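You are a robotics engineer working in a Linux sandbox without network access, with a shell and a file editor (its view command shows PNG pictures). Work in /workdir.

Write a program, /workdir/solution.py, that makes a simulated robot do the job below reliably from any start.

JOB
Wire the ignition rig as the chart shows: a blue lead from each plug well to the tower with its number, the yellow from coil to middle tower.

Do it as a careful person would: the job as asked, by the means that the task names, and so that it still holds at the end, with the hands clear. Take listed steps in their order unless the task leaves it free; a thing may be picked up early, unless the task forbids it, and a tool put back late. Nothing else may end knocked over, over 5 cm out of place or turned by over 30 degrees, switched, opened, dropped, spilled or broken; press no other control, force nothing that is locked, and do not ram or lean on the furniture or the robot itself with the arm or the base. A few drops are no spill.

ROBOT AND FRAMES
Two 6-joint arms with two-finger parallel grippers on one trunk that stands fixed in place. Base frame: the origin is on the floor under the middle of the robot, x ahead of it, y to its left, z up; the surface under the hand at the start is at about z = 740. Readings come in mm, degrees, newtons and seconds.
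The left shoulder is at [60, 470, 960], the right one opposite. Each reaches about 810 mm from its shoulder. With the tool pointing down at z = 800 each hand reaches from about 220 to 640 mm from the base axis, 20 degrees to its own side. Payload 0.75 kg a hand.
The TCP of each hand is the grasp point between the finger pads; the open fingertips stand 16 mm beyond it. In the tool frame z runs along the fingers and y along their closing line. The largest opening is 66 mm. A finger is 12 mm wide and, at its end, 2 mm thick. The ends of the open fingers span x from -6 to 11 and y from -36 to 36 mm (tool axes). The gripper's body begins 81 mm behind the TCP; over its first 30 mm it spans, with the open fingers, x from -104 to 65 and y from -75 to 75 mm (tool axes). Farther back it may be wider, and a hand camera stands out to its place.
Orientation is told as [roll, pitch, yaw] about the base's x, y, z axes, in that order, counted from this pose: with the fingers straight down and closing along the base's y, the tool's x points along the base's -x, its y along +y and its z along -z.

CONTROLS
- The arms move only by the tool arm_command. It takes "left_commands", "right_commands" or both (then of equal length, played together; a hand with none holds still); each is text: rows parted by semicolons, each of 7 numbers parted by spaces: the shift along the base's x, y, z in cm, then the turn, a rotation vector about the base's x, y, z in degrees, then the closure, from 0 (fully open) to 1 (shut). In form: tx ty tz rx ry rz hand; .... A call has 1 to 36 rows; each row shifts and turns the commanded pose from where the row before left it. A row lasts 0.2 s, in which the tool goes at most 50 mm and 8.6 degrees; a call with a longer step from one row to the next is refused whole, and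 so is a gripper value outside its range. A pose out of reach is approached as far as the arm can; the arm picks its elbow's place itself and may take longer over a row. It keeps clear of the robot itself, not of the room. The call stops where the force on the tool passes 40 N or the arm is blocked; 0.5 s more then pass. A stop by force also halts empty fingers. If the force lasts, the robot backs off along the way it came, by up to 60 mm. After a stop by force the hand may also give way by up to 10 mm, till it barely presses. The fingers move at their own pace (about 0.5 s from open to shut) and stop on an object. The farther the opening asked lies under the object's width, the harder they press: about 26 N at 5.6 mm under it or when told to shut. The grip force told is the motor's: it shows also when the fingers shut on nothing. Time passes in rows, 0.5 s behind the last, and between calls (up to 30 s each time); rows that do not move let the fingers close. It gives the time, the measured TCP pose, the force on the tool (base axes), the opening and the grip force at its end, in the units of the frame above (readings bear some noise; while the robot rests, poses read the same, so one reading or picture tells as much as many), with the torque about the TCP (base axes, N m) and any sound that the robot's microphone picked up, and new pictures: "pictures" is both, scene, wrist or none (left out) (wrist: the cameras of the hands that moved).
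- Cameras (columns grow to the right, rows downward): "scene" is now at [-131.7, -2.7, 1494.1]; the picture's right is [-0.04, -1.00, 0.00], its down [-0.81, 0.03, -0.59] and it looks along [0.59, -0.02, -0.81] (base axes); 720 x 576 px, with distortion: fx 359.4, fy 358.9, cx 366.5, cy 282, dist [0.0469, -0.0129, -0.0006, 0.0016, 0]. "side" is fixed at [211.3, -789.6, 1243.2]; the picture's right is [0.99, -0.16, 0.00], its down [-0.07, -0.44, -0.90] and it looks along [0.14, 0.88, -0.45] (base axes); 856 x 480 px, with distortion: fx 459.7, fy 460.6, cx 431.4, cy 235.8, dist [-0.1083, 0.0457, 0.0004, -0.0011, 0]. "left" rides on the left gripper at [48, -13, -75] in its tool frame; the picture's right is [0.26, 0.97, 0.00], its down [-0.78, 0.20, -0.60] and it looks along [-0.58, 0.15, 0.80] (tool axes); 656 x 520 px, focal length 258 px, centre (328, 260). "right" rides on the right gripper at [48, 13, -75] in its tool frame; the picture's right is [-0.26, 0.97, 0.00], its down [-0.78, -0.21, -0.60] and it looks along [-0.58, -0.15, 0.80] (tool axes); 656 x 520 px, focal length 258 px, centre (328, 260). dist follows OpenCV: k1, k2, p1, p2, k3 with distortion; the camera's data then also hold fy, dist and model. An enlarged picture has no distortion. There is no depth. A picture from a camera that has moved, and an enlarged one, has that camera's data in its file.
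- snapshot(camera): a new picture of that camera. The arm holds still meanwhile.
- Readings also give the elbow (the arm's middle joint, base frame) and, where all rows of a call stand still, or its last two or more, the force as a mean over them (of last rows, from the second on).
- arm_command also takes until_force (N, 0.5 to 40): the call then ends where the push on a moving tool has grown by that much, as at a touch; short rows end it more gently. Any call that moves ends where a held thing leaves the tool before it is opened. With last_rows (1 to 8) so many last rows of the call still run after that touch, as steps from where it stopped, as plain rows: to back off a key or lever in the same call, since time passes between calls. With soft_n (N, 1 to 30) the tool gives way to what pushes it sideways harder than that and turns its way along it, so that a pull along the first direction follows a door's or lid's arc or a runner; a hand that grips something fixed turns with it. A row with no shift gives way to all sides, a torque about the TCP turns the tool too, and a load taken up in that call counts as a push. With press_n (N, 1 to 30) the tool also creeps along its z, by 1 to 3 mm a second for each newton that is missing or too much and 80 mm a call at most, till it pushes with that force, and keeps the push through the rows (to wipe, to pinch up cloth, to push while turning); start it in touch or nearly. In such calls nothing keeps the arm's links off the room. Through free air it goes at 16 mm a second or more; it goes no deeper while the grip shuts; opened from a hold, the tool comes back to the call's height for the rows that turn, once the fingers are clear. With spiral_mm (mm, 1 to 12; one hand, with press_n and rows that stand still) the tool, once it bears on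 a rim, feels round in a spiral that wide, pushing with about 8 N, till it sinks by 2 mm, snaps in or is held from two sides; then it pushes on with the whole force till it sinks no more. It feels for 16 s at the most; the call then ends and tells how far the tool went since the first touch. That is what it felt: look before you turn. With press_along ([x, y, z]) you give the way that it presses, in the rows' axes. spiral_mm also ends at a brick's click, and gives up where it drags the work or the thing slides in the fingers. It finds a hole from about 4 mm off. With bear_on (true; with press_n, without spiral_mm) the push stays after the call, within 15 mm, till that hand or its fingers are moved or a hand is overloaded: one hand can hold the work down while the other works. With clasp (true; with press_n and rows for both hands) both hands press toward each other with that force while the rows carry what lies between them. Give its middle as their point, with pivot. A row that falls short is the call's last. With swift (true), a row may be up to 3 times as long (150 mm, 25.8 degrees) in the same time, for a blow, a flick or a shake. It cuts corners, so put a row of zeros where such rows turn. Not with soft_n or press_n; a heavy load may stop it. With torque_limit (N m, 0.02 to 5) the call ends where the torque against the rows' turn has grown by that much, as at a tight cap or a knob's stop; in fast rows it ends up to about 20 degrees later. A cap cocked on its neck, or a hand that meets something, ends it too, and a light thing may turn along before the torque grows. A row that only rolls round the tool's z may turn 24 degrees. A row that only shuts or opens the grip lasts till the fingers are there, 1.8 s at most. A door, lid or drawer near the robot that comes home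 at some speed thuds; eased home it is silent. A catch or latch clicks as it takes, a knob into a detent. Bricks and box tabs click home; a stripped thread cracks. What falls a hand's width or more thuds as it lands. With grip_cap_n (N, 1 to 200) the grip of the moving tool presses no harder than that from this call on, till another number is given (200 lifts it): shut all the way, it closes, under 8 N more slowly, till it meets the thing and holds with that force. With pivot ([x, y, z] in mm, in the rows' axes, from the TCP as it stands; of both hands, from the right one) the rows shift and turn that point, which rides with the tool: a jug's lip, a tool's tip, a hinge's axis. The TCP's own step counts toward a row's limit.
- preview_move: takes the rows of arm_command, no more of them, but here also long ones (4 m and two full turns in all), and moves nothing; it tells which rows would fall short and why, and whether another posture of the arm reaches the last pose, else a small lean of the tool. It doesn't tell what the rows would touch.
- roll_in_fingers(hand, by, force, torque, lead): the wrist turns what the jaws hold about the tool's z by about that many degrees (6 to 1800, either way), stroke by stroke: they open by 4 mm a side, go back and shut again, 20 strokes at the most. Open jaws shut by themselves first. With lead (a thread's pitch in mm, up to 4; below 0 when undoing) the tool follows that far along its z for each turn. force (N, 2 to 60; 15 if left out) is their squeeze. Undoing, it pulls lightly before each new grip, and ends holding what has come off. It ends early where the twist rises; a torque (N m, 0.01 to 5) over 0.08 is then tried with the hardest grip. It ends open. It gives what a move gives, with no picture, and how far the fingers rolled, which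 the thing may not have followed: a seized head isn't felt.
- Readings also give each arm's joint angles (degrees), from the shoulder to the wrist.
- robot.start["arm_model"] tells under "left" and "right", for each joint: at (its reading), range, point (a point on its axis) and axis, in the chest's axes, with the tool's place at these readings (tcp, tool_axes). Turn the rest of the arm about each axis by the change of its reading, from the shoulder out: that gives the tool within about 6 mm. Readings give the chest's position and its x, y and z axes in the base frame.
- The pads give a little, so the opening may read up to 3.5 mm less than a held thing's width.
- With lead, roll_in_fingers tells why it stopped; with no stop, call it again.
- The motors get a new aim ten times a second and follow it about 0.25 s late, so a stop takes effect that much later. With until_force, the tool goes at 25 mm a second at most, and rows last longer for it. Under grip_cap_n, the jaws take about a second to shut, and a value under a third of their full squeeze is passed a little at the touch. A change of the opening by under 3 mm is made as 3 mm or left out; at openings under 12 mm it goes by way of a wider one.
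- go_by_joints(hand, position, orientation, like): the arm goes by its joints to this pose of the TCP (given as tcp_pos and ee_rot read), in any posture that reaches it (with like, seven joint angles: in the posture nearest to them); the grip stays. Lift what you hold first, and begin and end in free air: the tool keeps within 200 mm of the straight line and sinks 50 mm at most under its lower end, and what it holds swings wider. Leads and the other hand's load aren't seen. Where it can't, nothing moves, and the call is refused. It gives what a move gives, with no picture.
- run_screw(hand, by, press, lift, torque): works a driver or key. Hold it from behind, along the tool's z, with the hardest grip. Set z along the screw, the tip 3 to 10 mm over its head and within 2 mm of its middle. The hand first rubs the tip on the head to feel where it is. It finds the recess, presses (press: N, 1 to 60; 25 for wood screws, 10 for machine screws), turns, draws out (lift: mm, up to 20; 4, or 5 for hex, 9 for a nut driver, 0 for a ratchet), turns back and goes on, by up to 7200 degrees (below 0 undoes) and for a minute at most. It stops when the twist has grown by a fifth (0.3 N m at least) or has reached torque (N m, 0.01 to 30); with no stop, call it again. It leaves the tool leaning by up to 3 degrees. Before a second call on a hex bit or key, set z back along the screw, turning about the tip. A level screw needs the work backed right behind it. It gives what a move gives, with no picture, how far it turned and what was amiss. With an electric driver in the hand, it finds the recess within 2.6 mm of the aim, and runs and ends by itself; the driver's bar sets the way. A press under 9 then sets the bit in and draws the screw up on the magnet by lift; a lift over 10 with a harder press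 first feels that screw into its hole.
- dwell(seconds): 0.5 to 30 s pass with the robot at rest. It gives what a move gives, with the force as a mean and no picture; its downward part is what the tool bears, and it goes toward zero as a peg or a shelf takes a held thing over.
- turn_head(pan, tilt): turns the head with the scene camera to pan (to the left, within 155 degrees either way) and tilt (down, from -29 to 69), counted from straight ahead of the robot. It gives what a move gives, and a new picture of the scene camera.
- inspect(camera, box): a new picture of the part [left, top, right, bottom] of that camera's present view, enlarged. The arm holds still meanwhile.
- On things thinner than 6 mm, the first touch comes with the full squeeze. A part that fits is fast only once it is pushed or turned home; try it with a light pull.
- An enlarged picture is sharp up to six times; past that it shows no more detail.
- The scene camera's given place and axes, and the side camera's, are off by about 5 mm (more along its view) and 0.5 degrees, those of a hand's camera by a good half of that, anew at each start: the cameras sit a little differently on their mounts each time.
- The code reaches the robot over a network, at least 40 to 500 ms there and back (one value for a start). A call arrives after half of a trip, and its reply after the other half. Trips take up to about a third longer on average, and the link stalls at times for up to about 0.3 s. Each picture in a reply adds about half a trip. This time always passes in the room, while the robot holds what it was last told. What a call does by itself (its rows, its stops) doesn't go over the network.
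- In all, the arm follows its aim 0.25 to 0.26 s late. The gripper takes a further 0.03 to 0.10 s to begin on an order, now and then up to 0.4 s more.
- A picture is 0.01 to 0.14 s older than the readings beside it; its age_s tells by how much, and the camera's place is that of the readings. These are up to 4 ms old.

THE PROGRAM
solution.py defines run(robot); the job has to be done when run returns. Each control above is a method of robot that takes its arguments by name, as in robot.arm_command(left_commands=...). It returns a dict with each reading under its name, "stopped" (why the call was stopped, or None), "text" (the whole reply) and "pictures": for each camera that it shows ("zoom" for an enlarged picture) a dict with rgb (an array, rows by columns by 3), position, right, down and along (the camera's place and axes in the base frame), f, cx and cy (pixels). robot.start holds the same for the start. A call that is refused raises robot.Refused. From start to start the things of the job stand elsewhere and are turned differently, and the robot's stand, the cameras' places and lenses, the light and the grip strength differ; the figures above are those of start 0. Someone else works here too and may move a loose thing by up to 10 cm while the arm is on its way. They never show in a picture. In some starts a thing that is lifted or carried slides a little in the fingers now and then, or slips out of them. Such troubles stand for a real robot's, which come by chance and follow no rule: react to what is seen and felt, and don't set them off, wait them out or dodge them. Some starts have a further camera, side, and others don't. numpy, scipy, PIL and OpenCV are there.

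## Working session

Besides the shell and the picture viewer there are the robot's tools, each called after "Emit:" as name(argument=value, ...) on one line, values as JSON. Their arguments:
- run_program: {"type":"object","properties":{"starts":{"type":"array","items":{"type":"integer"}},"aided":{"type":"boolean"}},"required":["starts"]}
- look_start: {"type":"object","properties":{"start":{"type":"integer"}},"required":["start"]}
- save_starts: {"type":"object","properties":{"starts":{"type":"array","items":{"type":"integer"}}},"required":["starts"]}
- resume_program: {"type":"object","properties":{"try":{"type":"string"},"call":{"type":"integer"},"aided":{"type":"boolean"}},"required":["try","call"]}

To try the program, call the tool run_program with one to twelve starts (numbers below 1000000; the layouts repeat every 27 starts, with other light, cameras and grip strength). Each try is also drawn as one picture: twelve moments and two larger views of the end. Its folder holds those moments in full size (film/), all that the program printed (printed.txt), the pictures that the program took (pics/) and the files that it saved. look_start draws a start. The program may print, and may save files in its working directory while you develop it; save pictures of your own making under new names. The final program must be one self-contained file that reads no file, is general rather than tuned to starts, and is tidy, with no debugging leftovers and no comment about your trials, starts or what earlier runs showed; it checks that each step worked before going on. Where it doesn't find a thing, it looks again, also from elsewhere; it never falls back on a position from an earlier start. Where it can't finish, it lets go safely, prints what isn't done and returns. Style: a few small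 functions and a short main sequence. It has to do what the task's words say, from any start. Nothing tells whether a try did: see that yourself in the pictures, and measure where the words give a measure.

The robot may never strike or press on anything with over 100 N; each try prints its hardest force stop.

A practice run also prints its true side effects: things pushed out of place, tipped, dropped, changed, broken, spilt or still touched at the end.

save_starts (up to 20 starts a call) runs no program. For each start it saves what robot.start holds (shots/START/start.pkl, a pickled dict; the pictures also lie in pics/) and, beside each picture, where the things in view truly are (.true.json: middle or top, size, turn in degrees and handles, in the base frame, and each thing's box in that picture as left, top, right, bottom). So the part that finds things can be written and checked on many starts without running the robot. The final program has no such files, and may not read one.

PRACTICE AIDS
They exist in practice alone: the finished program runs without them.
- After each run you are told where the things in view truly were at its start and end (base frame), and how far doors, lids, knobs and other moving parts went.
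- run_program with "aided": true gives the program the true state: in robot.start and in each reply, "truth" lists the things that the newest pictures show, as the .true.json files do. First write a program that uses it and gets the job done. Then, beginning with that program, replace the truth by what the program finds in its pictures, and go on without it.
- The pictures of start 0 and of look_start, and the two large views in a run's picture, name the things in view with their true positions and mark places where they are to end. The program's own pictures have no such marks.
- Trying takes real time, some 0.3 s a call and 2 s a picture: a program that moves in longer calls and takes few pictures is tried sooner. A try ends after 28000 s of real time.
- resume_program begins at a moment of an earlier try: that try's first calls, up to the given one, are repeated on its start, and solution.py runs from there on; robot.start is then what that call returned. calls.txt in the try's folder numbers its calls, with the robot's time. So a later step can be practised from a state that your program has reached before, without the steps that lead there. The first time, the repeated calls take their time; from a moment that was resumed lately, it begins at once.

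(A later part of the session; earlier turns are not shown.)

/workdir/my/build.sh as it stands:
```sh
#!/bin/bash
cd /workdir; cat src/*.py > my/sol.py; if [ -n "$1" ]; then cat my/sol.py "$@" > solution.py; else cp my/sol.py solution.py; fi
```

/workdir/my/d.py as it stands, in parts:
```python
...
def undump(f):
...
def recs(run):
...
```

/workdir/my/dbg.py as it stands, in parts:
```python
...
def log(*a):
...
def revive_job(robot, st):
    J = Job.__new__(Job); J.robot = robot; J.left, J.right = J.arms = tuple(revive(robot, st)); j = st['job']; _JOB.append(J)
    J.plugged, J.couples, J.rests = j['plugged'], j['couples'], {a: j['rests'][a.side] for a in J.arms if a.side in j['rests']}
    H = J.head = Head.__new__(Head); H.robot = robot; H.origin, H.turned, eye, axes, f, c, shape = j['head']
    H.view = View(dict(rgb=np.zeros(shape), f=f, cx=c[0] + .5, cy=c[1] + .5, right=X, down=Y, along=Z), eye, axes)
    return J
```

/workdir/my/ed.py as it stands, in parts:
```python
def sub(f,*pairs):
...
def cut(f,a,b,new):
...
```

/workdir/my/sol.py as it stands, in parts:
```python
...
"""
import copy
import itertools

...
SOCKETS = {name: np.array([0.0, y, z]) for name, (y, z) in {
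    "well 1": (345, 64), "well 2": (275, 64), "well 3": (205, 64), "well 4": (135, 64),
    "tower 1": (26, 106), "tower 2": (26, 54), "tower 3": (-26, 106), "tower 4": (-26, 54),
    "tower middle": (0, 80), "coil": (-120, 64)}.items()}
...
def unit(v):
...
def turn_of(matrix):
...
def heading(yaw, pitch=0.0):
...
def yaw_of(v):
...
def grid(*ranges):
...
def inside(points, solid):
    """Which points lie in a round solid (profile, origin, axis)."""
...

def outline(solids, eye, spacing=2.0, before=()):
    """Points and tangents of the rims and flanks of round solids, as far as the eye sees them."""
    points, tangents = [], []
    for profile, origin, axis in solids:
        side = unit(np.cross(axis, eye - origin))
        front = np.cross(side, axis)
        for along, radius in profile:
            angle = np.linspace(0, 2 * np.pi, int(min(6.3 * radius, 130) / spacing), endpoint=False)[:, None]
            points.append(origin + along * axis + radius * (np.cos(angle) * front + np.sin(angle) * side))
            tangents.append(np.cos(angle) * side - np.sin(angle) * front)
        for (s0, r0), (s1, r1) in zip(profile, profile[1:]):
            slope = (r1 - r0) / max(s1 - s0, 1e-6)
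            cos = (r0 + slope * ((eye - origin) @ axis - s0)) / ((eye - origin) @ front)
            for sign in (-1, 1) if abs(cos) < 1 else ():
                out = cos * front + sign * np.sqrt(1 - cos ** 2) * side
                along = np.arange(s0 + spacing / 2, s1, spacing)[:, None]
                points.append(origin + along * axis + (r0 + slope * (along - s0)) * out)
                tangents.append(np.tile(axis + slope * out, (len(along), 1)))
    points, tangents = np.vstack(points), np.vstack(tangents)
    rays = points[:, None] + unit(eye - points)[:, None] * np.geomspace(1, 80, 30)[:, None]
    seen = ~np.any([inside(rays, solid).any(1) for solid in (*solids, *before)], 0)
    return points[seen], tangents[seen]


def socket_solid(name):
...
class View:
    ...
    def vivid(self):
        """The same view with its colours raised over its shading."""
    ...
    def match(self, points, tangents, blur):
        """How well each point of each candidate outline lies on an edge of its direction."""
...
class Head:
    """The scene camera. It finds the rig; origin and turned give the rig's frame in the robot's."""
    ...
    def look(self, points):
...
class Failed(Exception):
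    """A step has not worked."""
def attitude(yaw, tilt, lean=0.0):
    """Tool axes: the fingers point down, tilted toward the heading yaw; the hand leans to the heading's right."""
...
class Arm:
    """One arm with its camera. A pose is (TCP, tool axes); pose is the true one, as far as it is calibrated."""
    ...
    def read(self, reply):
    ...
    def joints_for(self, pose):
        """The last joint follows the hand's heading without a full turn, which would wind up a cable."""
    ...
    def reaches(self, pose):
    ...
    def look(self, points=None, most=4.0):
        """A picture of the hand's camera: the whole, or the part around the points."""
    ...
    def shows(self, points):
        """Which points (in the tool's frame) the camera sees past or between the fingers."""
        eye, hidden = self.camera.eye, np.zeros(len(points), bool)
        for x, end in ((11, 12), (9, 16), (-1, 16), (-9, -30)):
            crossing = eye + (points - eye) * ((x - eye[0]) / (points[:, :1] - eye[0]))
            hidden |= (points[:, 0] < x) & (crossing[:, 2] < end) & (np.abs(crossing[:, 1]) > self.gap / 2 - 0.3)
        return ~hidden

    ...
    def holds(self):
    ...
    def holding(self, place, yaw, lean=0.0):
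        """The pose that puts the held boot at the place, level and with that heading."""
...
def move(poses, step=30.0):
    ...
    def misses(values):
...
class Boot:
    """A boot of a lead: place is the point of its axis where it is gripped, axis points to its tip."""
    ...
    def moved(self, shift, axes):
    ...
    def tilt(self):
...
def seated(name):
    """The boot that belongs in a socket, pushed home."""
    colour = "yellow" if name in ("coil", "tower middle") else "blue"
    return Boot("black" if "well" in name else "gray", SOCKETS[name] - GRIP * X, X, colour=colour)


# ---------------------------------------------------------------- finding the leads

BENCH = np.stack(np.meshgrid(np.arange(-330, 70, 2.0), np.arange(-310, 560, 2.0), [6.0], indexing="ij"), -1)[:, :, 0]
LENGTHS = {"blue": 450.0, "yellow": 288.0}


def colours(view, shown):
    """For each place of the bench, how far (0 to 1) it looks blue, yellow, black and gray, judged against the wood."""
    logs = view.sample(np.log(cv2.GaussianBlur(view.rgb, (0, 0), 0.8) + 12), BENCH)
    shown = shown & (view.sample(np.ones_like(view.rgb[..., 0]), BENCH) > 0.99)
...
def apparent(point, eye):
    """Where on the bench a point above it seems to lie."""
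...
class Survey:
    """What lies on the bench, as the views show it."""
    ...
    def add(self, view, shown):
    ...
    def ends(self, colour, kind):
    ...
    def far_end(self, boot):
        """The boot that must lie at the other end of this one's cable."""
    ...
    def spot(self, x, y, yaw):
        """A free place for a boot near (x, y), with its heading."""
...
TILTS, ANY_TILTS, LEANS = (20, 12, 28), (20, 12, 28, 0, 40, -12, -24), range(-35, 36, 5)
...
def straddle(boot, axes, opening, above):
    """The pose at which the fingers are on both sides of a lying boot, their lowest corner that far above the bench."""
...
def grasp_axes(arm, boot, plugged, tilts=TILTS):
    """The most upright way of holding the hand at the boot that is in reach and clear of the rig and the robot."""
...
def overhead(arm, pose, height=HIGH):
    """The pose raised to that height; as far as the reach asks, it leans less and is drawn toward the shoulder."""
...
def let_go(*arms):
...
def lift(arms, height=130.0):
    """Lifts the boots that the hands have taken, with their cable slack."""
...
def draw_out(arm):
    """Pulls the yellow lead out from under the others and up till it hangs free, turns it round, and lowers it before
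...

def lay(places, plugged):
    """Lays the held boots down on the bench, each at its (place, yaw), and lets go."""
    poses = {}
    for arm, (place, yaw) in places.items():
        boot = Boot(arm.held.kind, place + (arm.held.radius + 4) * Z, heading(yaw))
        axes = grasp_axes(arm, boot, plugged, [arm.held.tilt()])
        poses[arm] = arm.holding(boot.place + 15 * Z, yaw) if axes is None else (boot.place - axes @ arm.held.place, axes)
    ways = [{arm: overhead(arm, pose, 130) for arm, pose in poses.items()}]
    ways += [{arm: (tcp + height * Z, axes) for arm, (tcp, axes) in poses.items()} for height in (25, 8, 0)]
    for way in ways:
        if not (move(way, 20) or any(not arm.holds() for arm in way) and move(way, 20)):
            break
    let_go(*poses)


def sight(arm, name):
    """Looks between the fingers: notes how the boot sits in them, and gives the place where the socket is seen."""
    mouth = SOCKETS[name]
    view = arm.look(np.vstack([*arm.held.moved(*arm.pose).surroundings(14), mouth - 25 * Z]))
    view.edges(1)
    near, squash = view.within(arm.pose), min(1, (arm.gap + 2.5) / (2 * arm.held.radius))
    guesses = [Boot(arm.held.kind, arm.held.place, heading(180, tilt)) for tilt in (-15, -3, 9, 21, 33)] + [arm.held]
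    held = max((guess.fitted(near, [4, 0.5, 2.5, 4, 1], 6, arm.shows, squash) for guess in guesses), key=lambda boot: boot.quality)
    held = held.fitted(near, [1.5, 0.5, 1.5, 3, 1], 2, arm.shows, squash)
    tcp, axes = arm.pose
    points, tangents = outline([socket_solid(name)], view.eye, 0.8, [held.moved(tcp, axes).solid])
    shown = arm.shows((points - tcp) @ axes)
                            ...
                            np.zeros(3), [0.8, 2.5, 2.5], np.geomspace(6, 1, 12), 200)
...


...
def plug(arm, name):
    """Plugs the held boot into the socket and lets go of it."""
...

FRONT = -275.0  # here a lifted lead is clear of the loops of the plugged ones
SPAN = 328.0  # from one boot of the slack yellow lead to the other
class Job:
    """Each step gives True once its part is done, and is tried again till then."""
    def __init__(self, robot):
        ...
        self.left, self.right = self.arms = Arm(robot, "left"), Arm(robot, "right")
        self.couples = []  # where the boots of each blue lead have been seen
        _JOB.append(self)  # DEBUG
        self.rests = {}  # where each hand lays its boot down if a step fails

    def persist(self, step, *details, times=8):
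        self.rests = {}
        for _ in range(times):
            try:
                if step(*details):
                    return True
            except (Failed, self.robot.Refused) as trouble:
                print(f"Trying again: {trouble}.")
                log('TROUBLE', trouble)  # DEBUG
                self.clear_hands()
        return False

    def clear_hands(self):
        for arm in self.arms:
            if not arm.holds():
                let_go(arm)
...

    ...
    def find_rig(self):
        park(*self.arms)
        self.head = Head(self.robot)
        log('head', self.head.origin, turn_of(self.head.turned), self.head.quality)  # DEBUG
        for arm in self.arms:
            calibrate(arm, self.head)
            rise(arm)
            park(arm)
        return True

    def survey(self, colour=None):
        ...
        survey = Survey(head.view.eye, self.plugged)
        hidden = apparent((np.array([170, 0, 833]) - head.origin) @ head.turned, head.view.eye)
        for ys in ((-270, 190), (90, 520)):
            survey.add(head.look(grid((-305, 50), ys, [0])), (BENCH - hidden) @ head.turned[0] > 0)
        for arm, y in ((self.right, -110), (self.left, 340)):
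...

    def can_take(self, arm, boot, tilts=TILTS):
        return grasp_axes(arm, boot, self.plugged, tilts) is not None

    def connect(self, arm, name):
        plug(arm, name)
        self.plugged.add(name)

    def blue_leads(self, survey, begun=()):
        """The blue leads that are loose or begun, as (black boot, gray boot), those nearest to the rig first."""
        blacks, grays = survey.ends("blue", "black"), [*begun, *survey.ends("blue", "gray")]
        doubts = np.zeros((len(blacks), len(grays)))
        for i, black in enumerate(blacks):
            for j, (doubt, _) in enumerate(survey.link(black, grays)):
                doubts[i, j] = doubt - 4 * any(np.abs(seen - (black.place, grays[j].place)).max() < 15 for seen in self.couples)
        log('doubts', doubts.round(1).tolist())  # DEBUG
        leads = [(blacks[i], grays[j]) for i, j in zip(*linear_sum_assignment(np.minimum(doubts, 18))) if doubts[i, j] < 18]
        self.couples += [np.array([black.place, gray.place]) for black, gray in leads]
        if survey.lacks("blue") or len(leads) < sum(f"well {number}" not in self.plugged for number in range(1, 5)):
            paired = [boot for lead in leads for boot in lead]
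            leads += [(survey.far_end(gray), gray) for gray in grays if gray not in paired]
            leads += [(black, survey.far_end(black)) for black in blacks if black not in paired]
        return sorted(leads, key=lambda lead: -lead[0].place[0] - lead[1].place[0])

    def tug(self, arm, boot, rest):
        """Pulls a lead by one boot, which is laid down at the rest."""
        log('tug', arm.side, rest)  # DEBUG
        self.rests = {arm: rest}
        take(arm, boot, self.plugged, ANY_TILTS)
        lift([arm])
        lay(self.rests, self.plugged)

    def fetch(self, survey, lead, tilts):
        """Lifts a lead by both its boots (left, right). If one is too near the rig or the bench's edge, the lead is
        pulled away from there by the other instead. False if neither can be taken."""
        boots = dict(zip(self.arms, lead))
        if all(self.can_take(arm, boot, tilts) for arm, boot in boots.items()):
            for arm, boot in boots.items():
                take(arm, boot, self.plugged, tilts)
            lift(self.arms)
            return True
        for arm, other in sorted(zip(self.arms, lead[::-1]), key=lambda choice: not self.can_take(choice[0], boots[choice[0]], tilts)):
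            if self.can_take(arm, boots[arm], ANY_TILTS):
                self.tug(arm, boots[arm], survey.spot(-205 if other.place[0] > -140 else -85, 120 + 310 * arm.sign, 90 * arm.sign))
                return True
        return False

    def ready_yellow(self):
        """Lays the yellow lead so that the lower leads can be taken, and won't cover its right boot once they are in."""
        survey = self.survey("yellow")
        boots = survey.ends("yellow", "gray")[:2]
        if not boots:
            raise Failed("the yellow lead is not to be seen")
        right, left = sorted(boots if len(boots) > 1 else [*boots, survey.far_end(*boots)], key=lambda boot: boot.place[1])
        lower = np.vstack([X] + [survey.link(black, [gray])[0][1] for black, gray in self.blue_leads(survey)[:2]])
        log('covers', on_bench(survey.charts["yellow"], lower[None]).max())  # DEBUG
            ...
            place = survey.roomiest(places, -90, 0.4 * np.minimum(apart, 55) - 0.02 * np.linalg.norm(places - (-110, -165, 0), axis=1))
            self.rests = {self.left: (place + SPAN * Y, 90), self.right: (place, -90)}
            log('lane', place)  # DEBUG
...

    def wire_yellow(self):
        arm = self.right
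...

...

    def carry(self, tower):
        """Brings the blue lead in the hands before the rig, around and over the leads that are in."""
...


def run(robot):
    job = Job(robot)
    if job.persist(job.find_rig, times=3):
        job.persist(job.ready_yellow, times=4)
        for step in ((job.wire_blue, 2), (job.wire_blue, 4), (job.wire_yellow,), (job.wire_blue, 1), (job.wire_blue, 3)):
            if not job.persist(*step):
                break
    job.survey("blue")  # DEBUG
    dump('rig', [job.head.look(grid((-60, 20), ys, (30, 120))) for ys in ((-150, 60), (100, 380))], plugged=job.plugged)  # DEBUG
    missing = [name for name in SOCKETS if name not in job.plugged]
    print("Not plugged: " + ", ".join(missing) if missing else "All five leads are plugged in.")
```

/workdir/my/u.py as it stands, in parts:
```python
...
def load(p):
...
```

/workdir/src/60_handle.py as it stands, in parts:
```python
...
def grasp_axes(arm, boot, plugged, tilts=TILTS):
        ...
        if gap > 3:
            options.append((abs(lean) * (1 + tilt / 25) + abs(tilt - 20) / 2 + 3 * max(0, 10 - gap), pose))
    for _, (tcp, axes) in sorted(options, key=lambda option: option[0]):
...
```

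```bash
cd /workdir && python3 - <<'E'
import sys;sys.path.insert(0,'my')
from ed import *
cut('60_handle.py','def lay(','def sight(','''def lying(arm, place, yaw, plugged):
    """The pose that holds the boot just above that place of the bench."""
    boot = Boot(arm.held.kind, place + (arm.held.radius + 4) * Z, heading(yaw))
    axes = grasp_axes(arm, boot, plugged, [arm.held.tilt()])
    return arm.holding(boot.place + 15 * Z, yaw) if axes is None else (boot.place - axes @ arm.held.place, axes)


def lay(places, plugged):
    """Lays the held boots down, each at its (place, yaw) or where the way there is barred, and lets go."""
    poses = {arm: lying(arm, *place, plugged) for arm, place in places.items()}
    if not move({arm: overhead(arm, pose, 130) for arm, pose in poses.items()}, 20):
        boots = {arm: arm.held.moved(*arm.pose) for arm in places if arm.holds()}
        poses = {arm: lying(arm, np.minimum(boot.place, (-85, 430, 0)), yaw_of(boot.axis), plugged) for arm, boot in boots.items()}
    for height in (25, 8, 0):
        if not poses or not move({arm: (tcp + height * Z, axes) for arm, (tcp, axes) in poses.items()}, 20):
            break
    let_go(*places)


''')
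sub('40_boot.py','''X, X, colour=colour)
''','''X, X, colour=colour)


def looks_plugged(view, name):
    """Whether the view shows the boot in the socket rather than the mouth that it would hide."""
    solid, shifts = seated(name).solid, grid((-1.5, 0, 1.5), (-1, -0.5, 0, 0.5, 1), [0])[:, None]
    points, tangents = outline([solid], view.eye, 1.5)
    boot = view.match(points + shifts, tangents, 1.5)[:, points[:, 0] < -0.5]
    points, tangents = outline([socket_solid(name)], view.eye, 0.8)
    mouth = view.match(points + shifts, tangents, 1.5)[:, hidden(points, view.eye, [solid])]
    return boot.mean(1).max() > mouth.mean(1).max() - 0.05
''')
sub('10_head.py','''    rays = points[:, None] + unit(eye - points)[:, None] * np.geomspace(1, 80, 30)[:, None]
    seen = ~np.any([inside(rays, solid).any(1) for solid in (*solids, *before)], 0)
''','''    seen = ~hidden(points, eye, (*solids, *before))
''','''def outline(solids''','''def hidden(points, eye, solids):
    rays = points[:, None] + unit(eye - points)[:, None] * np.geomspace(1, 80, 30)[:, None]
    return np.any([inside(rays, solid).any(1) for solid in solids], 0)


def outline(solids''','import copy\n','import contextlib\nimport copy\n')
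sub('30_arm.py','eye, hidden = self.camera.eye','eye, covered = self.camera.eye','            hidden |=','            covered |=','return ~hidden','return ~covered')
sub('70_job.py','''        hidden = apparent(''','''        platform = apparent(''','(BENCH - hidden)','(BENCH - platform)',
'''FRONT = -275.0''','''# The lower towers come first, as the chart asks.
ORDER = [("tower 2", "well 2"), ("tower 4", "well 4"), ("tower middle", "coil"), ("tower 1", "well 1"), ("tower 3", "well 3")]
FRONT = -275.0''')
cut('70_job.py','        self.rests = {}  # where','    def clear_hands','''        self.rests = {}  # where each hand lays its boot down if a step fails
        self.misses = []  # where a boot couldn't be taken

    def persist(self, step, times):
        for _ in range(times):
            try:
                if step():
                    self.rests = {}
                    return True
            except (Failed, self.robot.Refused) as trouble:
                print(f"Setback: {trouble}.")
                log('TROUBLE', trouble)  # DEBUG
                with contextlib.suppress(self.robot.Refused):
                    self.clear_hands()
        return False

''')
cut('70_job.py','        self.head = Head(self.robot)','        for arm in self.arms:\n            calibrate','''        self.head = Head(self.robot)
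        log('head', self.head.origin, turn_of(self.head.turned), self.head.quality)  # DEBUG
        if self.head.quality < 0.3:
            self.robot.turn_head(pan=next(self.pans), tilt=52)
            raise Failed("the rig is not to be seen")
''')
sub('70_job.py','''        self.couples = []''','''        self.pans = itertools.cycle((0, 12, -12))
        self.couples = []''')
cut('70_job.py','    def can_take(','        doubts = np.zeros','''    def can_take(self, arm, boot, tilts=TILTS):
        missed = sum(np.linalg.norm(boot.place - place) < 15 for place in self.misses)
        return missed < 2 and grasp_axes(arm, boot, self.plugged, tilts) is not None

    def take(self, arm, boot, tilts=TILTS):
        self.misses.append(boot.place)
        take(arm, boot, self.plugged, tilts)
        self.misses.pop()

    def connect(self, arm, name):
        plug(arm, name)
        self.plugged.add(name)

    def check(self):
        """Looks whether the boots that have snapped in are still in their sockets."""
        for ys in ((-150, 60), (100, 380)):
            view = self.head.look(grid((-60, 20), ys, (30, 120))).vivid()
            self.plugged -= {name for name in self.plugged if ys[0] < SOCKETS[name][1] < ys[1] and not looks_plugged(view, name)}
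        log('check', len(self.plugged))  # DEBUG

    def blue_leads(self, survey):
        """The blue leads that are loose or begun, as (black boot, gray boot), those nearest to the rig first."""
        blacks, grays = survey.ends("blue", "black"), survey.ends("blue", "gray")
''')
cut('70_job.py','    def tug(','    def ready_yellow','''    def tug(self, arm, boot, rest):
        """Pulls a lead by one boot, which is laid down at the rest."""
        log('tug', arm.side, rest)  # DEBUG
        self.rests = {arm: rest}
        self.take(arm, boot, ANY_TILTS)
        lift([arm])
        lay(self.rests, self.plugged)

    def fetch(self, survey, lead, tilts):
        """Lifts a lead by both its boots (left, right). If one is hard to get at or is turned back, the lead is pulled
        away from there by the other instead. False if neither can be taken."""
        boots = dict(zip(self.arms, lead))
        handy = {arm: arm.sign * boot.axis[1] > -0.4 and self.can_take(arm, boot, tilts) for arm, boot in boots.items()}
        if all(handy.values()) and lead[0].place[1] - lead[1].place[1] > 220:
            for arm, boot in boots.items():
                self.take(arm, boot, tilts)
            lift(self.arms)
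            return True
        for arm, other in sorted(zip(self.arms, lead[::-1]), key=lambda choice: not handy[choice[0]]):
            rest = survey.spot(-205 if other.place[0] > -140 else -85, 120 + 310 * arm.sign, 90 * arm.sign)
            if self.can_take(arm, boots[arm], ANY_TILTS) and np.linalg.norm(rest[0] - boots[arm].place) > 50:
                self.tug(arm, boots[arm], rest)
                return True
        return False

''')
sub('70_job.py','''            self.rests = {self.left: (place + SPAN * Y, 90)''','''            while place[1] < 0 and not self.left.reaches((place + (0, SPAN - 10, 130), attitude(90, 30))):
                place = place + 10 * Y
            self.rests = {self.left: (place + SPAN * Y, 90)''')
cut('70_job.py','    def wire_yellow(','    def carry(','''    def wire_next(self):
        """Works on the first lead that isn't in at both ends."""
        names = next(names for names in ORDER if not self.plugged.issuperset(names))
        begun = [seated(name) for name in names if name in self.plugged]
        if names[0] not in self.plugged and any(SOCKETS[name][2] > SOCKETS[names[0]][2] + 20 for name in self.plugged):
            raise Failed(f"{names[0]} is covered by the leads above it")
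        if "coil" in names:
            self.wire_yellow(begun, next(name for name in names if name not in self.plugged))
        else:
            self.wire_blue(begun, *names)
        self.check()
        return len(self.plugged) == len(SOCKETS)

    def wire_yellow(self, begun, name):
        arm = self.right
        if begun:
            self.rests = {arm: (np.array([-125, -262, 0]), -95)}
            self.take(arm, self.survey().far_end(*begun))
            lift([arm], 100)
        else:
            self.rests = {arm: (np.array([-140, 165, 45]), 90)}
            self.take(arm, self.yellow_lead(self.survey("yellow"))[1])
            draw_out(arm)
        self.connect(arm, name)
        self.rests = {}

    def wire_blue(self, begun, tower, well):
        survey = self.survey("blue")
        leads = [lead for lead in self.blue_leads(survey, begun) if set(begun) <= set(lead)]
        leads.sort(key=lambda lead: all(np.linalg.norm(boot.place - place) > 30 for boot in lead for place, _ in self.rests.values()))
        for black, gray in leads:
            lane = np.clip((black.place[0] + gray.place[0]) / 2, -215, -190 if self.plugged else -85)
            self.rests = {self.left: survey.spot(lane, 395, 90), self.right: survey.spot(lane, -85, -90)}
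            if begun:
                arm, boot = (self.left, black) if gray in begun else (self.right, gray)
                self.take(arm, boot)
                lift([arm])
            if begun or self.fetch(survey, (black, gray), TILTS):
                break
        else:
            self.misses = []
            raise Failed("no blue lead can be taken")
        if self.right.holds() and self.left.holds():
            self.carry(SOCKETS[tower])
        for arm, name in ((self.right, tower), (self.left, well)):
            if arm.holds():
                self.connect(arm, name)
                del self.rests[arm]

''')
sub('70_job.py','''    def blue_leads(self, survey):''','''    def yellow_lead(self, survey):
        """The left and the right boot of the loose yellow lead."""
        boots = survey.ends("yellow", "gray")[:2]
        if not boots:
            raise Failed("the yellow lead is not to be seen")
        return sorted(boots if len(boots) > 1 else [*boots, survey.far_end(*boots)], key=lambda boot: -boot.place[1])

    def blue_leads(self, survey, begun=()):''',
'''        blacks, grays = survey.ends("blue", "black"), survey.ends("blue", "gray")
''','''        blacks, grays = ([boot for boot in begun if boot.kind == kind] + survey.ends("blue", kind) for kind in ("black", "gray"))
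''','''        boots = survey.ends("yellow", "gray")[:2]
        if not boots:
            raise Failed("the yellow lead is not to be seen")
        right, left = sorted(boots if len(boots) > 1 else [*boots, survey.far_end(*boots)], key=lambda boot: boot.place[1])
        lower''','''        left, right = self.yellow_lead(survey)
        lower''')
cut('70_job.py','def run(robot)',None,'''def run(robot):
    job = Job(robot)
    if job.persist(job.find_rig, times=6):
        job.persist(job.ready_yellow, times=5)
        job.persist(job.wire_next, times=24)
    job.survey("blue")  # DEBUG
    missing = [name for name in SOCKETS if name not in job.plugged]
    print("Not plugged: " + ", ".join(missing) if missing else "All five leads are plugged in.")


''')
E
sed -i 's/    J.plugged, J.couples, J.rests = /    J.misses = []; J.plugged, J.couples, J.rests = /' my/dbg.py
my/build.sh my/dbg.py && python3 -c "
import ast;ast.parse(open('solution.py').read())"; python3 -m pyflakes my/sol.py 2>/dev/null | grep -v "'log'\|'dump'"; python3 - <<'E'
# regression of joints_for continuity against recorded runs
import sys;sys.path.insert(0,'/workdir/my')
from d import *;import sol;from sol import *
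import pickle
class Rb: start=pickle.load(open('/workdir/shots/0/start.pkl','rb'))
A={s:Arm(Rb,s) for s in('left','right')}
for run in ('022_start1','022_start5','022_start6','022_start13'):
    bad=0;R=recs('/workdir/runs/'+run);mx=0
    for r in R[::3]:
        for s in r['moved']:
            a=A[s];a.read(r['reply']);q=a.joints_for(a.pose);bad+=np.abs(q-a.joints).max()>1;mx=max(mx,abs(q[5]))
    print(run,len(R),bad,mx)
E
```

```text
022_start1 569 4 191.67477535829926
022_start5 510 0 163.1757328103422
022_start6 528 0 160.09693340325111
022_start13 156 4 204.72311569573367
```

```bash
cd /workdir && cat > my/off.py <<'E'
# offline job from a run's record
import sys,os;sys.path.insert(0,'/workdir/my')
from d import *;import sol;from sol import *
os.chdir('/tmp');exec(open('/workdir/my/dbg.py').read(),sol.__dict__);os.chdir('/workdir')
sol.log=lambda *a:print(*a);sol.dump=lambda *a,**k:0
class Rb:
    def preview_move(self,**k): return {}
def job_of(run,t=1e9):
    return sol.revive_job(Rb(),[r for r in recs(run) if r['reply']['clock']<=t][-1]['st'])
def survey_of(f):
    d=undump(f);S=Survey(d['v'].eye,d['plugged'])
    for v,s in zip(d['views'],d['shown']): S.add(v,np.unpackbits(s)[:BENCH[...,0].size].reshape(BENCH.shape[:2])>0)
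    return S
E
python3 - <<'E'
import sys;sys.path.insert(0,'/workdir/my')
from off import *
J=job_of('runs/022_start1',100)
for yaw in (100,110,120,133,150):
    b=Boot('gray',(-73.7,164.9,11.2),heading(yaw,-3));a=grasp_axes(J.left,b,set(),ANY_TILTS)
    print(yaw,None if a is None else (a[:,2].round(2).tolist(),J.left.joints_for(straddle(b,a,20,0))))
J=job_of('runs/022_start13',100)
for x in (-25,-33,-45,-60):
  for y in (330,405):
    b=Boot('black',(x,y,10),heading(90));print(x,y,[None if a is None else (a[:,2].round(2).tolist(),J.left.joints_for(straddle(b,a,20,0))[3:]) for a in (grasp_axes(J.left,b,set(),T) for T in (TILTS,ANY_TILTS))])
E
```

```text
100 ([0.13, -0.24, -0.96], array([ 48.9,  60.3,  50.7,   3.1,  52.1, 146.8]))
110 ([0.17, -0.21, -0.96], array([ 50. ,  59.9,  51.6,  -0.5,  51.1, 159.6]))
120 ([0.13, -0.22, -0.97], array([ 49.3,  60.9,  49.5,   2.1,  53.3, 168.4]))
133 ([0.14, -0.49, -0.86], array([ 45.6,  53.4,  69.2,  25.2,  31.4, 163.7]))
150 ([0.17, -0.61, -0.77], array([ 44. ,  51.3,  77.5,  49.2,  23.1, 160.5]))
-25 330 [None, ([0.52, -0.41, -0.75], array([150.1,  19.8, -42.3]))]
-25 405 [None, ([0.46, -0.41, -0.79], array([116.6,  21.1, -19.2]))]
-33 330 [None, ([0.52, -0.41, -0.75], array([152.5,  20.7, -44.3]))]
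-33 405 [None, ([0.09, -0.21, -0.97], array([21.5, 32.1, 86. ]))]
-45 330 [([0.33, 0.21, -0.92], array([-36.1,  36.5, 159.8])), ([0.46, -0.41, -0.79], array([138.2,  16.6, -28.6]))]
-45 405 [([0.33, 0.21, -0.92], array([-42.6,  28.7, 158.8])), ([-0.0, -0.21, -0.98], array([20.7, 37.8, 87.7]))]
-60 330 [([0.25, 0.21, -0.94], array([-28.3,  39.1, 152.2])), ([0.31, -0.41, -0.86], array([90.4, 14.7, 21.8]))]
-60 405 [([0.25, 0.21, -0.94], array([-33. ,  31.5, 149. ])), ([-0.0, -0.21, -0.98], array([21.5, 35.9, 87.1]))]
```

```bash
cd /workdir && sed -i 's|abs(lean) \* (1 + tilt / 25)|abs(lean) * (1 + abs(tilt) / 25)|' src/60_handle.py && my/build.sh my/dbg.py
```

```text
(no output)
```

Emit:
run_program(starts=[40,27,31,34,36,39])

```text
start 40: the program ran to its end; ended at 791 s after 620 calls; force stops 0; side effects: none; picture: runs/023_start40/film.png
truly, at the start (base frame, mm): ignition lead middle [223.0, 80.0, 745.0]; plug boot middle [222.0, 335.0, 749.0], turned -176.0 degrees; tower boot middle [224.0, -170.0, 748.0], turned 0.0 degrees; ignition lead middle [282.0, 16.0, 745.0]; plug boot middle [280.0, 271.0, 749.0], turned -176.0 degrees; tower boot middle [284.0, -233.0, 748.0], turned 0.0 degrees; ignition lead middle [460.0, 84.0, 745.0]; plug boot middle [460.0, 339.0, 749.0], turned -176.0 degrees; tower boot middle [460.0, -165.0, 748.0], turned -1.0 degrees; ignition lead middle [389.0, -2.0, 745.0]; plug boot middle [371.0, 252.0, 749.0], turned -172.0 degrees; tower boot middle [408.0, -251.0, 748.0], turned 4.0 degrees; coil lead middle [431.0, 21.0, 745.0]; tower boot middle [443.0, 190.0, 748.0], turned -4.0 degrees; tower boot middle [419.0, -148.0, 748.0], turned 176.0 degrees
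truly, at the end (base frame, mm): ignition lead middle [358.0, 15.0, 808.0]; plug boot middle [486.0, 130.0, 802.0], turned -93.0 degrees; tower boot middle [480.0, -101.0, 844.0], turned -93.0 degrees; ignition lead middle [378.0, 109.0, 802.0]; plug boot middle [486.0, 270.0, 802.0], turned 88.0 degrees; tower boot middle [480.0, -48.0, 844.0], turned 106.0 degrees; ignition lead middle [361.0, 76.0, 778.0]; plug boot middle [485.0, 200.0, 802.0], turned 91.0 degrees; tower boot middle [480.0, -49.0, 792.0], turned 91.0 degrees; ignition lead middle [352.0, -19.0, 776.0]; plug boot middle [486.0, 60.0, 802.0], turned 95.0 degrees; tower boot middle [480.0, -101.0, 792.0], turned 87.0 degrees; coil lead middle [389.0, -135.0, 804.0]; tower boot middle [480.0, -195.0, 802.0], turned 92.0 degrees; tower boot middle [479.0, -75.0, 818.0], turned 91.0 degrees; flange nut middle [385.0, 430.0, 746.0], turned -90.0 degrees
All five leads are plugged in.

start 27: the program ran to its end; ended at 892 s after 608 calls; force stops 0; side effects: none; picture: runs/023_start27/film.png
truly, at the start (base frame, mm): ignition lead middle [224.0, -18.0, 745.0]; plug boot middle [223.0, 237.0, 749.0], turned -176.0 degrees; tower boot middle [225.0, -268.0, 748.0], turned 0.0 degrees; ignition lead middle [284.0, 75.0, 745.0]; plug boot middle [302.0, 330.0, 749.0], turned 180.0 degrees; tower boot middle [266.0, -174.0, 748.0], turned -5.0 degrees; ignition lead middle [296.0, -64.0, 745.0]; plug boot middle [316.0, 191.0, 749.0], turned 179.0 degrees; tower boot middle [277.0, -313.0, 748.0], turned -5.0 degrees; ignition lead middle [443.0, 66.0, 745.0]; plug boot middle [421.0, 320.0, 749.0], turned -173.0 degrees; tower boot middle [457.0, -183.0, 748.0], turned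 158.0 degrees; coil lead middle [389.0, -48.0, 745.0]; tower boot middle [334.0, 112.0, 748.0], turned -159.0 degrees; tower boot middle [425.0, -213.0, 748.0], turned 9.0 degrees; flange nut middle [385.0, 380.0, 746.0], turned -90.0 degrees
truly, at the end (base frame, mm): ignition lead middle [358.0, -35.0, 808.0]; plug boot middle [486.0, 80.0, 802.0], turned -92.0 degrees; tower boot middle [480.0, -151.0, 844.0], turned -93.0 degrees; ignition lead middle [378.0, 60.0, 802.0]; plug boot middle [486.0, 220.0, 802.0], turned 87.0 degrees; tower boot middle [480.0, -98.0, 844.0], turned -103.0 degrees; ignition lead middle [352.0, -68.0, 774.0]; plug boot middle [486.0, 10.0, 802.0], turned -88.0 degrees; tower boot middle [480.0, -151.0, 792.0], turned -91.0 degrees; ignition lead middle [361.0, 26.0, 776.0]; plug boot middle [485.0, 150.0, 802.0], turned -88.0 degrees; tower boot middle [480.0, -99.0, 792.0], turned 91.0 degrees; coil lead middle [390.0, -186.0, 802.0]; tower boot middle [480.0, -245.0, 802.0], turned 91.0 degrees; tower boot middle [480.0, -125.0, 818.0], turned -93.0 degrees; flange nut middle [385.0, 430.0, 746.0], turned -90.0 degrees
All five leads are plugged in.

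start 31: the program ran to its end; ended at 762 s after 590 calls; force stops 0; side effects: none; picture: runs/023_start31/film.png
truly, at the start (base frame, mm): ignition lead middle [267.0, 70.0, 745.0]; plug boot middle [297.0, 323.0, 749.0], turned -12.0 degrees; tower boot middle [246.0, -179.0, 749.0], turned 175.0 degrees; ignition lead middle [281.0, -47.0, 747.0]; plug boot middle [279.0, 208.0, 756.0], turned 175.0 degrees; tower boot middle [287.0, -296.0, 749.0], turned 0.0 degrees; ignition lead middle [323.0, -56.0, 745.0]; plug boot middle [322.0, 199.0, 749.0], turned -176.0 degrees; tower boot middle [324.0, -306.0, 748.0], turned 0.0 degrees; ignition lead middle [385.0, 27.0, 745.0]; plug boot middle [408.0, 281.0, 749.0], turned 179.0 degrees; tower boot middle [362.0, -222.0, 748.0], turned -6.0 degrees; coil lead middle [440.0, 20.0, 745.0]; tower boot middle [438.0, 190.0, 748.0], turned 1.0 degrees; tower boot middle [442.0, -149.0, 748.0], turned -179.0 degrees; flange nut middle [385.0, 380.0, 746.0], turned -90.0 degrees
truly, at the end (base frame, mm): ignition lead middle [358.0, -35.0, 808.0]; plug boot middle [486.0, 80.0, 802.0], turned -95.0 degrees; tower boot middle [480.0, -151.0, 844.0], turned -95.0 degrees; ignition lead middle [379.0, 60.0, 803.0]; plug boot middle [485.0, 220.0, 802.0], turned 91.0 degrees; tower boot middle [480.0, -98.0, 844.0], turned 90.0 degrees; ignition lead middle [351.0, -69.0, 774.0]; plug boot middle [485.0, 10.0, 801.0], turned -84.0 degrees; tower boot middle [479.0, -151.0, 792.0], turned -86.0 degrees; ignition lead middle [362.0, 27.0, 776.0]; plug boot middle [486.0, 150.0, 802.0], turned 6.0 degrees; tower boot middle [480.0, -99.0, 792.0], turned -99.0 degrees; coil lead middle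 [390.0, -186.0, 802.0]; tower boot middle [480.0, -245.0, 802.0], turned 90.0 degrees; tower boot middle [479.0, -125.0, 818.0], turned 120.0 degrees; flange nut middle [385.0, 430.0, 746.0], turned -90.0 degrees
Setback: a hand's camera doesn't agree with the rig.
All five leads are plugged in.

start 34: the program ran to its end; ended at 938 s after 581 calls; force stops 0; side effects: none; picture: runs/023_start34/film.png
truly, at the start (base frame, mm): ignition lead middle [253.0, 71.0, 745.0]; plug boot middle [264.0, 325.0, 749.0], turned -179.0 degrees; tower boot middle [243.0, -179.0, 748.0], turned -3.0 degrees; ignition lead middle [288.0, -26.0, 745.0]; plug boot middle [281.0, 229.0, 749.0], turned -175.0 degrees; tower boot middle [294.0, -275.0, 748.0], turned 1.0 degrees; ignition lead middle [337.0, -25.0, 745.0]; plug boot middle [329.0, 230.0, 749.0], turned -176.0 degrees; tower boot middle [345.0, -274.0, 748.0], turned -179.0 degrees; ignition lead middle [398.0, -24.0, 749.0]; plug boot middle [371.0, 229.0, 750.0], turned 1.0 degrees; tower boot middle [446.0, -269.0, 749.0], turned -165.0 degrees; coil lead middle [425.0, 2.0, 745.0]; tower boot middle [471.0, 165.0, 749.0], turned 164.0 degrees; tower boot middle [365.0, -156.0, 749.0], turned -21.0 degrees
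truly, at the end (base frame, mm): ignition lead middle [357.0, -34.0, 809.0]; plug boot middle [486.0, 80.0, 802.0], turned 92.0 degrees; tower boot middle [479.0, -151.0, 844.0], turned -94.0 degrees; ignition lead middle [377.0, 59.0, 803.0]; plug boot middle [485.0, 220.0, 802.0], turned 91.0 degrees; tower boot middle [480.0, -98.0, 844.0], turned 92.0 degrees; ignition lead middle [352.0, -68.0, 775.0]; plug boot middle [485.0, 10.0, 802.0], turned -86.0 degrees; tower boot middle [480.0, -151.0, 792.0], turned 116.0 degrees; ignition lead middle [361.0, 26.0, 774.0]; plug boot middle [486.0, 150.0, 802.0], turned -90.0 degrees; tower boot middle [480.0, -99.0, 792.0], turned -91.0 degrees; coil lead middle [389.0, -185.0, 803.0]; tower boot middle [479.0, -245.0, 802.0], turned 92.0 degrees; tower boot middle [480.0, -125.0, 818.0], turned -94.0 degrees; flange nut middle [385.0, 430.0, 746.0], turned -90.0 degrees
All five leads are plugged in.

start 36: the program ran to its end; ended at 707 s after 616 calls; force stops 0; side effects: none; picture: runs/023_start36/film.png
truly, at the start (base frame, mm): ignition lead middle [236.0, 19.0, 745.0]; plug boot middle [246.0, 274.0, 749.0], turned -178.0 degrees; tower boot middle [227.0, -230.0, 748.0], turned -3.0 degrees; ignition lead middle [291.0, 11.0, 745.0]; plug boot middle [293.0, 266.0, 749.0], turned -177.0 degrees; tower boot middle [288.0, -239.0, 748.0], turned -1.0 degrees; ignition lead middle [332.0, -7.0, 745.0]; plug boot middle [339.0, 247.0, 749.0], turned -178.0 degrees; tower boot middle [325.0, -257.0, 748.0], turned -2.0 degrees; ignition lead middle [381.0, -12.0, 745.0]; plug boot middle [384.0, 243.0, 749.0], turned -177.0 degrees; tower boot middle [378.0, -261.0, 748.0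], turned -1.0 degrees; coil lead middle [450.0, -106.0, 745.0]; tower boot middle [439.0, 64.0, 748.0], turned 4.0 degrees; tower boot middle [461.0, -275.0, 748.0], turned -176.0 degrees; wiring chart middle [744.0, -80.0, 873.0], turned -94.0 degrees
truly, at the end (base frame, mm): ignition lead middle [357.0, -35.0, 808.0]; plug boot middle [485.0, 80.0, 802.0], turned -92.0 degrees; tower boot middle [480.0, -151.0, 844.0], turned -92.0 degrees; ignition lead middle [377.0, 60.0, 802.0]; plug boot middle [485.0, 220.0, 802.0], turned -89.0 degrees; tower boot middle [480.0, -98.0, 844.0], turned -97.0 degrees; ignition lead middle [352.0, -69.0, 775.0]; plug boot middle [486.0, 10.0, 802.0], turned 151.0 degrees; tower boot middle [480.0, -151.0, 792.0], turned -75.0 degrees; ignition lead middle [361.0, 27.0, 775.0]; plug boot middle [485.0, 150.0, 802.0], turned 66.0 degrees; tower boot middle [480.0, -99.0, 791.0], turned 98.0 degrees; coil lead middle [390.0, -186.0, 803.0]; tower boot middle [480.0, -245.0, 802.0], turned 92.0 degrees; tower boot middle [480.0, -125.0, 818.0], turned -93.0 degrees; flange nut middle [385.0, 430.0, 746.0], turned -90.0 degrees
All five leads are plugged in.

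start 39: the program ran to its end; ended at 892 s after 772 calls; force stops 0; side effects: none; picture: runs/023_start39/film.png
truly, at the start (base frame, mm): ignition lead middle [229.0, -7.0, 745.0]; plug boot middle [230.0, 248.0, 749.0], turned -177.0 degrees; tower boot middle [227.0, -256.0, 748.0], turned -1.0 degrees; ignition lead middle [280.0, -1.0, 745.0]; plug boot middle [274.0, 254.0, 749.0], turned -175.0 degrees; tower boot middle [287.0, -251.0, 748.0], turned 1.0 degrees; ignition lead middle [322.0, -44.0, 745.0]; plug boot middle [314.0, 211.0, 749.0], turned -174.0 degrees; tower boot middle [331.0, -294.0, 748.0], turned 1.0 degrees; ignition lead middle [424.0, -20.0, 745.0]; plug boot middle [422.0, 235.0, 749.0], turned -176.0 degrees; tower boot middle [426.0, -270.0, 748.0], turned 0.0 degrees; coil lead middle [455.0, -20.0, 745.0]; tower boot middle [458.0, 149.0, 748.0], turned -1.0 degrees; tower boot middle [453.0, -190.0, 748.0], turned 179.0 degrees; flange nut middle [385.0, 380.0, 746.0], turned -90.0 degrees
truly, at the end (base frame, mm): ignition lead middle [358.0, -35.0, 809.0]; plug boot middle [485.0, 80.0, 802.0], turned -107.0 degrees; tower boot middle [480.0, -151.0, 844.0], turned -107.0 degrees; ignition lead middle [378.0, 60.0, 802.0]; plug boot middle [486.0, 220.0, 802.0], turned 91.0 degrees; tower boot middle [479.0, -98.0, 844.0], turned 93.0 degrees; ignition lead middle [351.0, -69.0, 773.0]; plug boot middle [484.0, 10.0, 802.0], turned -88.0 degrees; tower boot middle [479.0, -151.0, 791.0], turned -105.0 degrees; ignition lead middle [361.0, 28.0, 776.0]; plug boot middle [484.0, 150.0, 802.0], turned 92.0 degrees; tower boot middle [480.0, -99.0, 792.0], turned -168.0 degrees; coil lead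 middle [390.0, -185.0, 802.0]; tower boot middle [480.0, -245.0, 802.0], turned 91.0 degrees; tower boot middle [480.0, -125.0, 818.0], turned -92.0 degrees; flange nut middle [385.0, 430.0, 746.0], turned -90.0 degrees
Setback: a boot sits badly in the fingers.
Setback: a boot sits badly in the fingers.
All five leads are plugged in.
```

```bash
cd /workdir; cp -r src src_023; for r in runs/023_*; do echo == $r; grep -h 'EVENT\|TROUBLE\|NOSNAP\|^tug\|^lane' $r/log.txt | cut -c1-170; grep '^SNAP' $r/log.txt | awk '{printf "%s ",$2} END{print ""}'; done; grep -h '^offsets\|^view\|^mount\|^head' runs/023_start31/log.txt | sed 's/  */ /g' | cut -c1-150
```

```text
== runs/023_start27
tug right (array([ -78., -165.,    0.]), -90)
17 11 11 14 11 11 17 14 17 17 
== runs/023_start31
TROUBLE a hand's camera doesn't agree with the rig
tug right (array([ -78., -165.,    0.]), -90)
20 17 17 14 17 14 20 11 11 17 
== runs/023_start34
tug right (array([-113., -165.,    0.]), -90)
17 11 17 20 11 11 17 14 14 20 
== runs/023_start36
tug right (array([ -78., -165.,    0.]), -90)
14 20 17 20 14 11 17 17 8 17 
== runs/023_start39
tug right (array([ -92., -165.,    0.]), -90)
lane [-236. -160.    0.]
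TROUBLE a boot sits badly in the fingers
TROUBLE a boot sits badly in the fingers
20 17 14 14 17 14 11 17 20 14 
== runs/023_start40
tug right (array([ -52., -165.,    0.]), -90)
tug right (array([-179., -190.,    0.]), -90)
14 14 11 20 11 11 17 14 14 23 
head [ 482.9 -129.9 738.7] [ 0. 0. -0.3] 0.45
mount [-0.8 1.8 1.3] 0.41 play 1.15
view 0.17 253 [-5.1 -0.9 1.8] [ 0.2 -0.1 -2. ]
offsets [ 0.2 -0.2 0. 0.3 -0.3 -1.8 2.8 0.7 -0.9 -0. 0. -0. 0. -0. 0. -0.1] cost 0.5
view 0.14 212 [-2.8 -3. 2.1] [-0. -0.6 0.1]
offsets [ 0.6 -0.7 0.3 -0.9 0.3 -0.7 4.8 4.4 2.4 0. -0. 0. 0.2 -0. -0. -0. -0. ] cost 4.7
view 0.16 254 [-1.3 -1.1 -1.1] [-0. 0.2 -0.1]
offsets [ 0.7 -0.3 0.1 -1.6 0.2 -0.1 7.1 4. 2.3 0. -0. 0. 0.1 -0.2 -0.1 0. 0. -0.1] cost 7.5
view 0.12 183 [-0.6 -1.4 -0.9] [ 0. -0.2 0.2]
offsets [ 0.9 -0.1 0.1 -1.7 0.1 0.3 7.5 3.7 1.3 0. -0. 0.1 0. -0.1 -0.1 0. 0. 0. -0. ] cost 9.1
view 0.11 151 [-1. -0.5 0.6] [0.1 0. 0.3]
offsets [ 0.7 0. 0.1 -1.8 -0. 0.1 8.1 3.9 0.5 -0. -0. -0.1 0.1 -0.2 -0.1 -0. 0. 0. -0.3 0.3] cost 13.3
mount [ 1.3 -0.8 -0.6] 0.38 play 1.09
view 0.31 515 [-8.5 2.8 11. ] [ 4.2 2.2 -5.7]
offsets [-0.1 -1. 0. 3.9 0. 3.6 3.9 4.9 -2.6 -0. 0. 0. 0. -0. 0.1 0.3] cost 3.6
view 0.25 445 [-6.1 2.5 -3.6] [ 0.6 -1.1 -0.1]
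offsets [ 0.1 -0.3 -0.1 2.3 -1.5 5.2 11.2 6.9 -3.6 -0. -0. -0. 0.1 -0.5 -0.1 0.3 0.1] cost 11.5
view 0.20 368 [-6.3 -4.3 1.3] [-0.5 0.3 0.5]
offsets [ -0.1 0.3 1.2 1.1 -3.2 5.8 13.6 5.9 -13.2 0. -0. 0.3 0.5 -0. 0.1 0.2 0.3 -0.1] cost 24.8
view 0.21 353 [-0.7 2.2 -3.9] [ 0.4 -0.5 -0.6]
offsets [ 0.3 0.6 0.6 1. -2.8 6.8 13. 7.2 -11.1 0. -0. -0.2 0.2 -0.1 -0. 0.2 0.2 -0.1 0.2] cost 34.6
view 0.16 282 [-1.6 0.7 -1.9] [-0.2 -0.5 -0.6]
offsets [ 0.1 0.5 0.3 0.9 -2.6 6.4 15.7 7.6 -8.2 0.1 -0. 0.2 0.2 -0. -0. 0.1 0.2 -0.1 0. 0.3] cost 40.9
head [ 482.7 -129.9 738.6] [ 0. 0. -0.3] 0.45
mount [-0.2 0. 1. ] 0.42 play 1.04
view 0.17 273 [-6.7 -2.1 1.7] [ 0.3 -0.3 -1.9]
offsets [ 0.3 -0.2 0. 0.1 -0.2 -1.7 3.7 1.4 -1. -0. 0. -0.1 -0. -0. 0. -0.1] cost 0.7
view 0.14 212 [-2.6 -3. 1.6] [ 0. -0.7 0.3]
offsets [ 0.6 -0.6 0.2 -0.9 0.3 -0.6 5.6 4.7 1.7 0. -0. -0. 0.1 -0. -0. -0.1 0.1] cost 3.8
view 0.17 267 [-1.2 -0.6 -0.3] [ 0.2 0.2 -0.2]
offsets [ 0.7 -0.2 0.1 -1.4 0.2 -0.2 7. 4.3 0.5 0. -0. -0. 0.1 -0.1 -0.1 -0. 0.2 -0.1] cost 4.8
view 0.12 188 [-0.7 0.2 -0.4] [-0.1 -0. -0.2]
offsets [ 0.7 -0.1 0.1 -1.5 0.1 -0.1 7.5 4. -0.4 0. -0. -0. 0.2 -0.1 -0.1 -0. 0.1 -0.1 -0. ] cost 5.1
view 0.10 151 [-0.6 -1.2 -0.7] [-0. -0.1 0.4]
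offsets [ 0.7 -0.1 0. -1.5 0.1 -0.2 8. 4.2 0.6 0. -0. -0.1 0.1 -0.1 -0.1 -0.1 0.1 -0.1 -0.1 0.1] cost 6.0
mount [-0.1 -0.2 0.2] 0.36 play 1.11
view 0.34 558 [-16.2 3.6 2.5] [ 4.3 -0.3 -5.8]
offsets [ 0.1 -1. 0.4 1.9 -1.1 5.1 11.7 4.6 0.9 -0. 0. 0.1 -0.1 -0. 0.1 0.4] cost 6.3
view 0.26 446 [-2. 1.2 -2.4] [ 0.2 -0.3 -0.4]
offsets [ 0. -0.2 0.1 1.5 -2.1 5.4 15.9 7.2 -1.1 0. 0. 0.2 -0.1 -0.3 -0.1 0.3 0.1] cost 9.0
view 0.20 358 [-3.8 0. 0.5] [ 0.1 -0. -0.8]
offsets [-0.1 0. 0.9 1. -3.1 6. 16.9 5.7 -6. 0. -0. 0.5 -0.2 -0.1 -0. 0.1 0.1 0.3] cost 11.4
view 0.20 346 [ 0.6 0.7 -0.1] [ 0.1 -0.1 -0.4]
offsets [ 0. -0.1 0.9 1. -3. 6.1 16.1 5.6 -5. 0. -0. 0.4 -0.2 -0.2 -0. 0.1 0. 0.2 0.1] cost 12.3
view 0.16 281 [-0.2 -1. -0.6] [-0.3 -0.6 -0.2]
offsets [-0.1 -0.1 0.4 1.2 -2.6 5.8 17.7 7.2 -3.1 0.1 0. 0.4 -0.1 -0. -0. 0.1 -0.1 0.2 -0.1 0.3] cost 19.8
```

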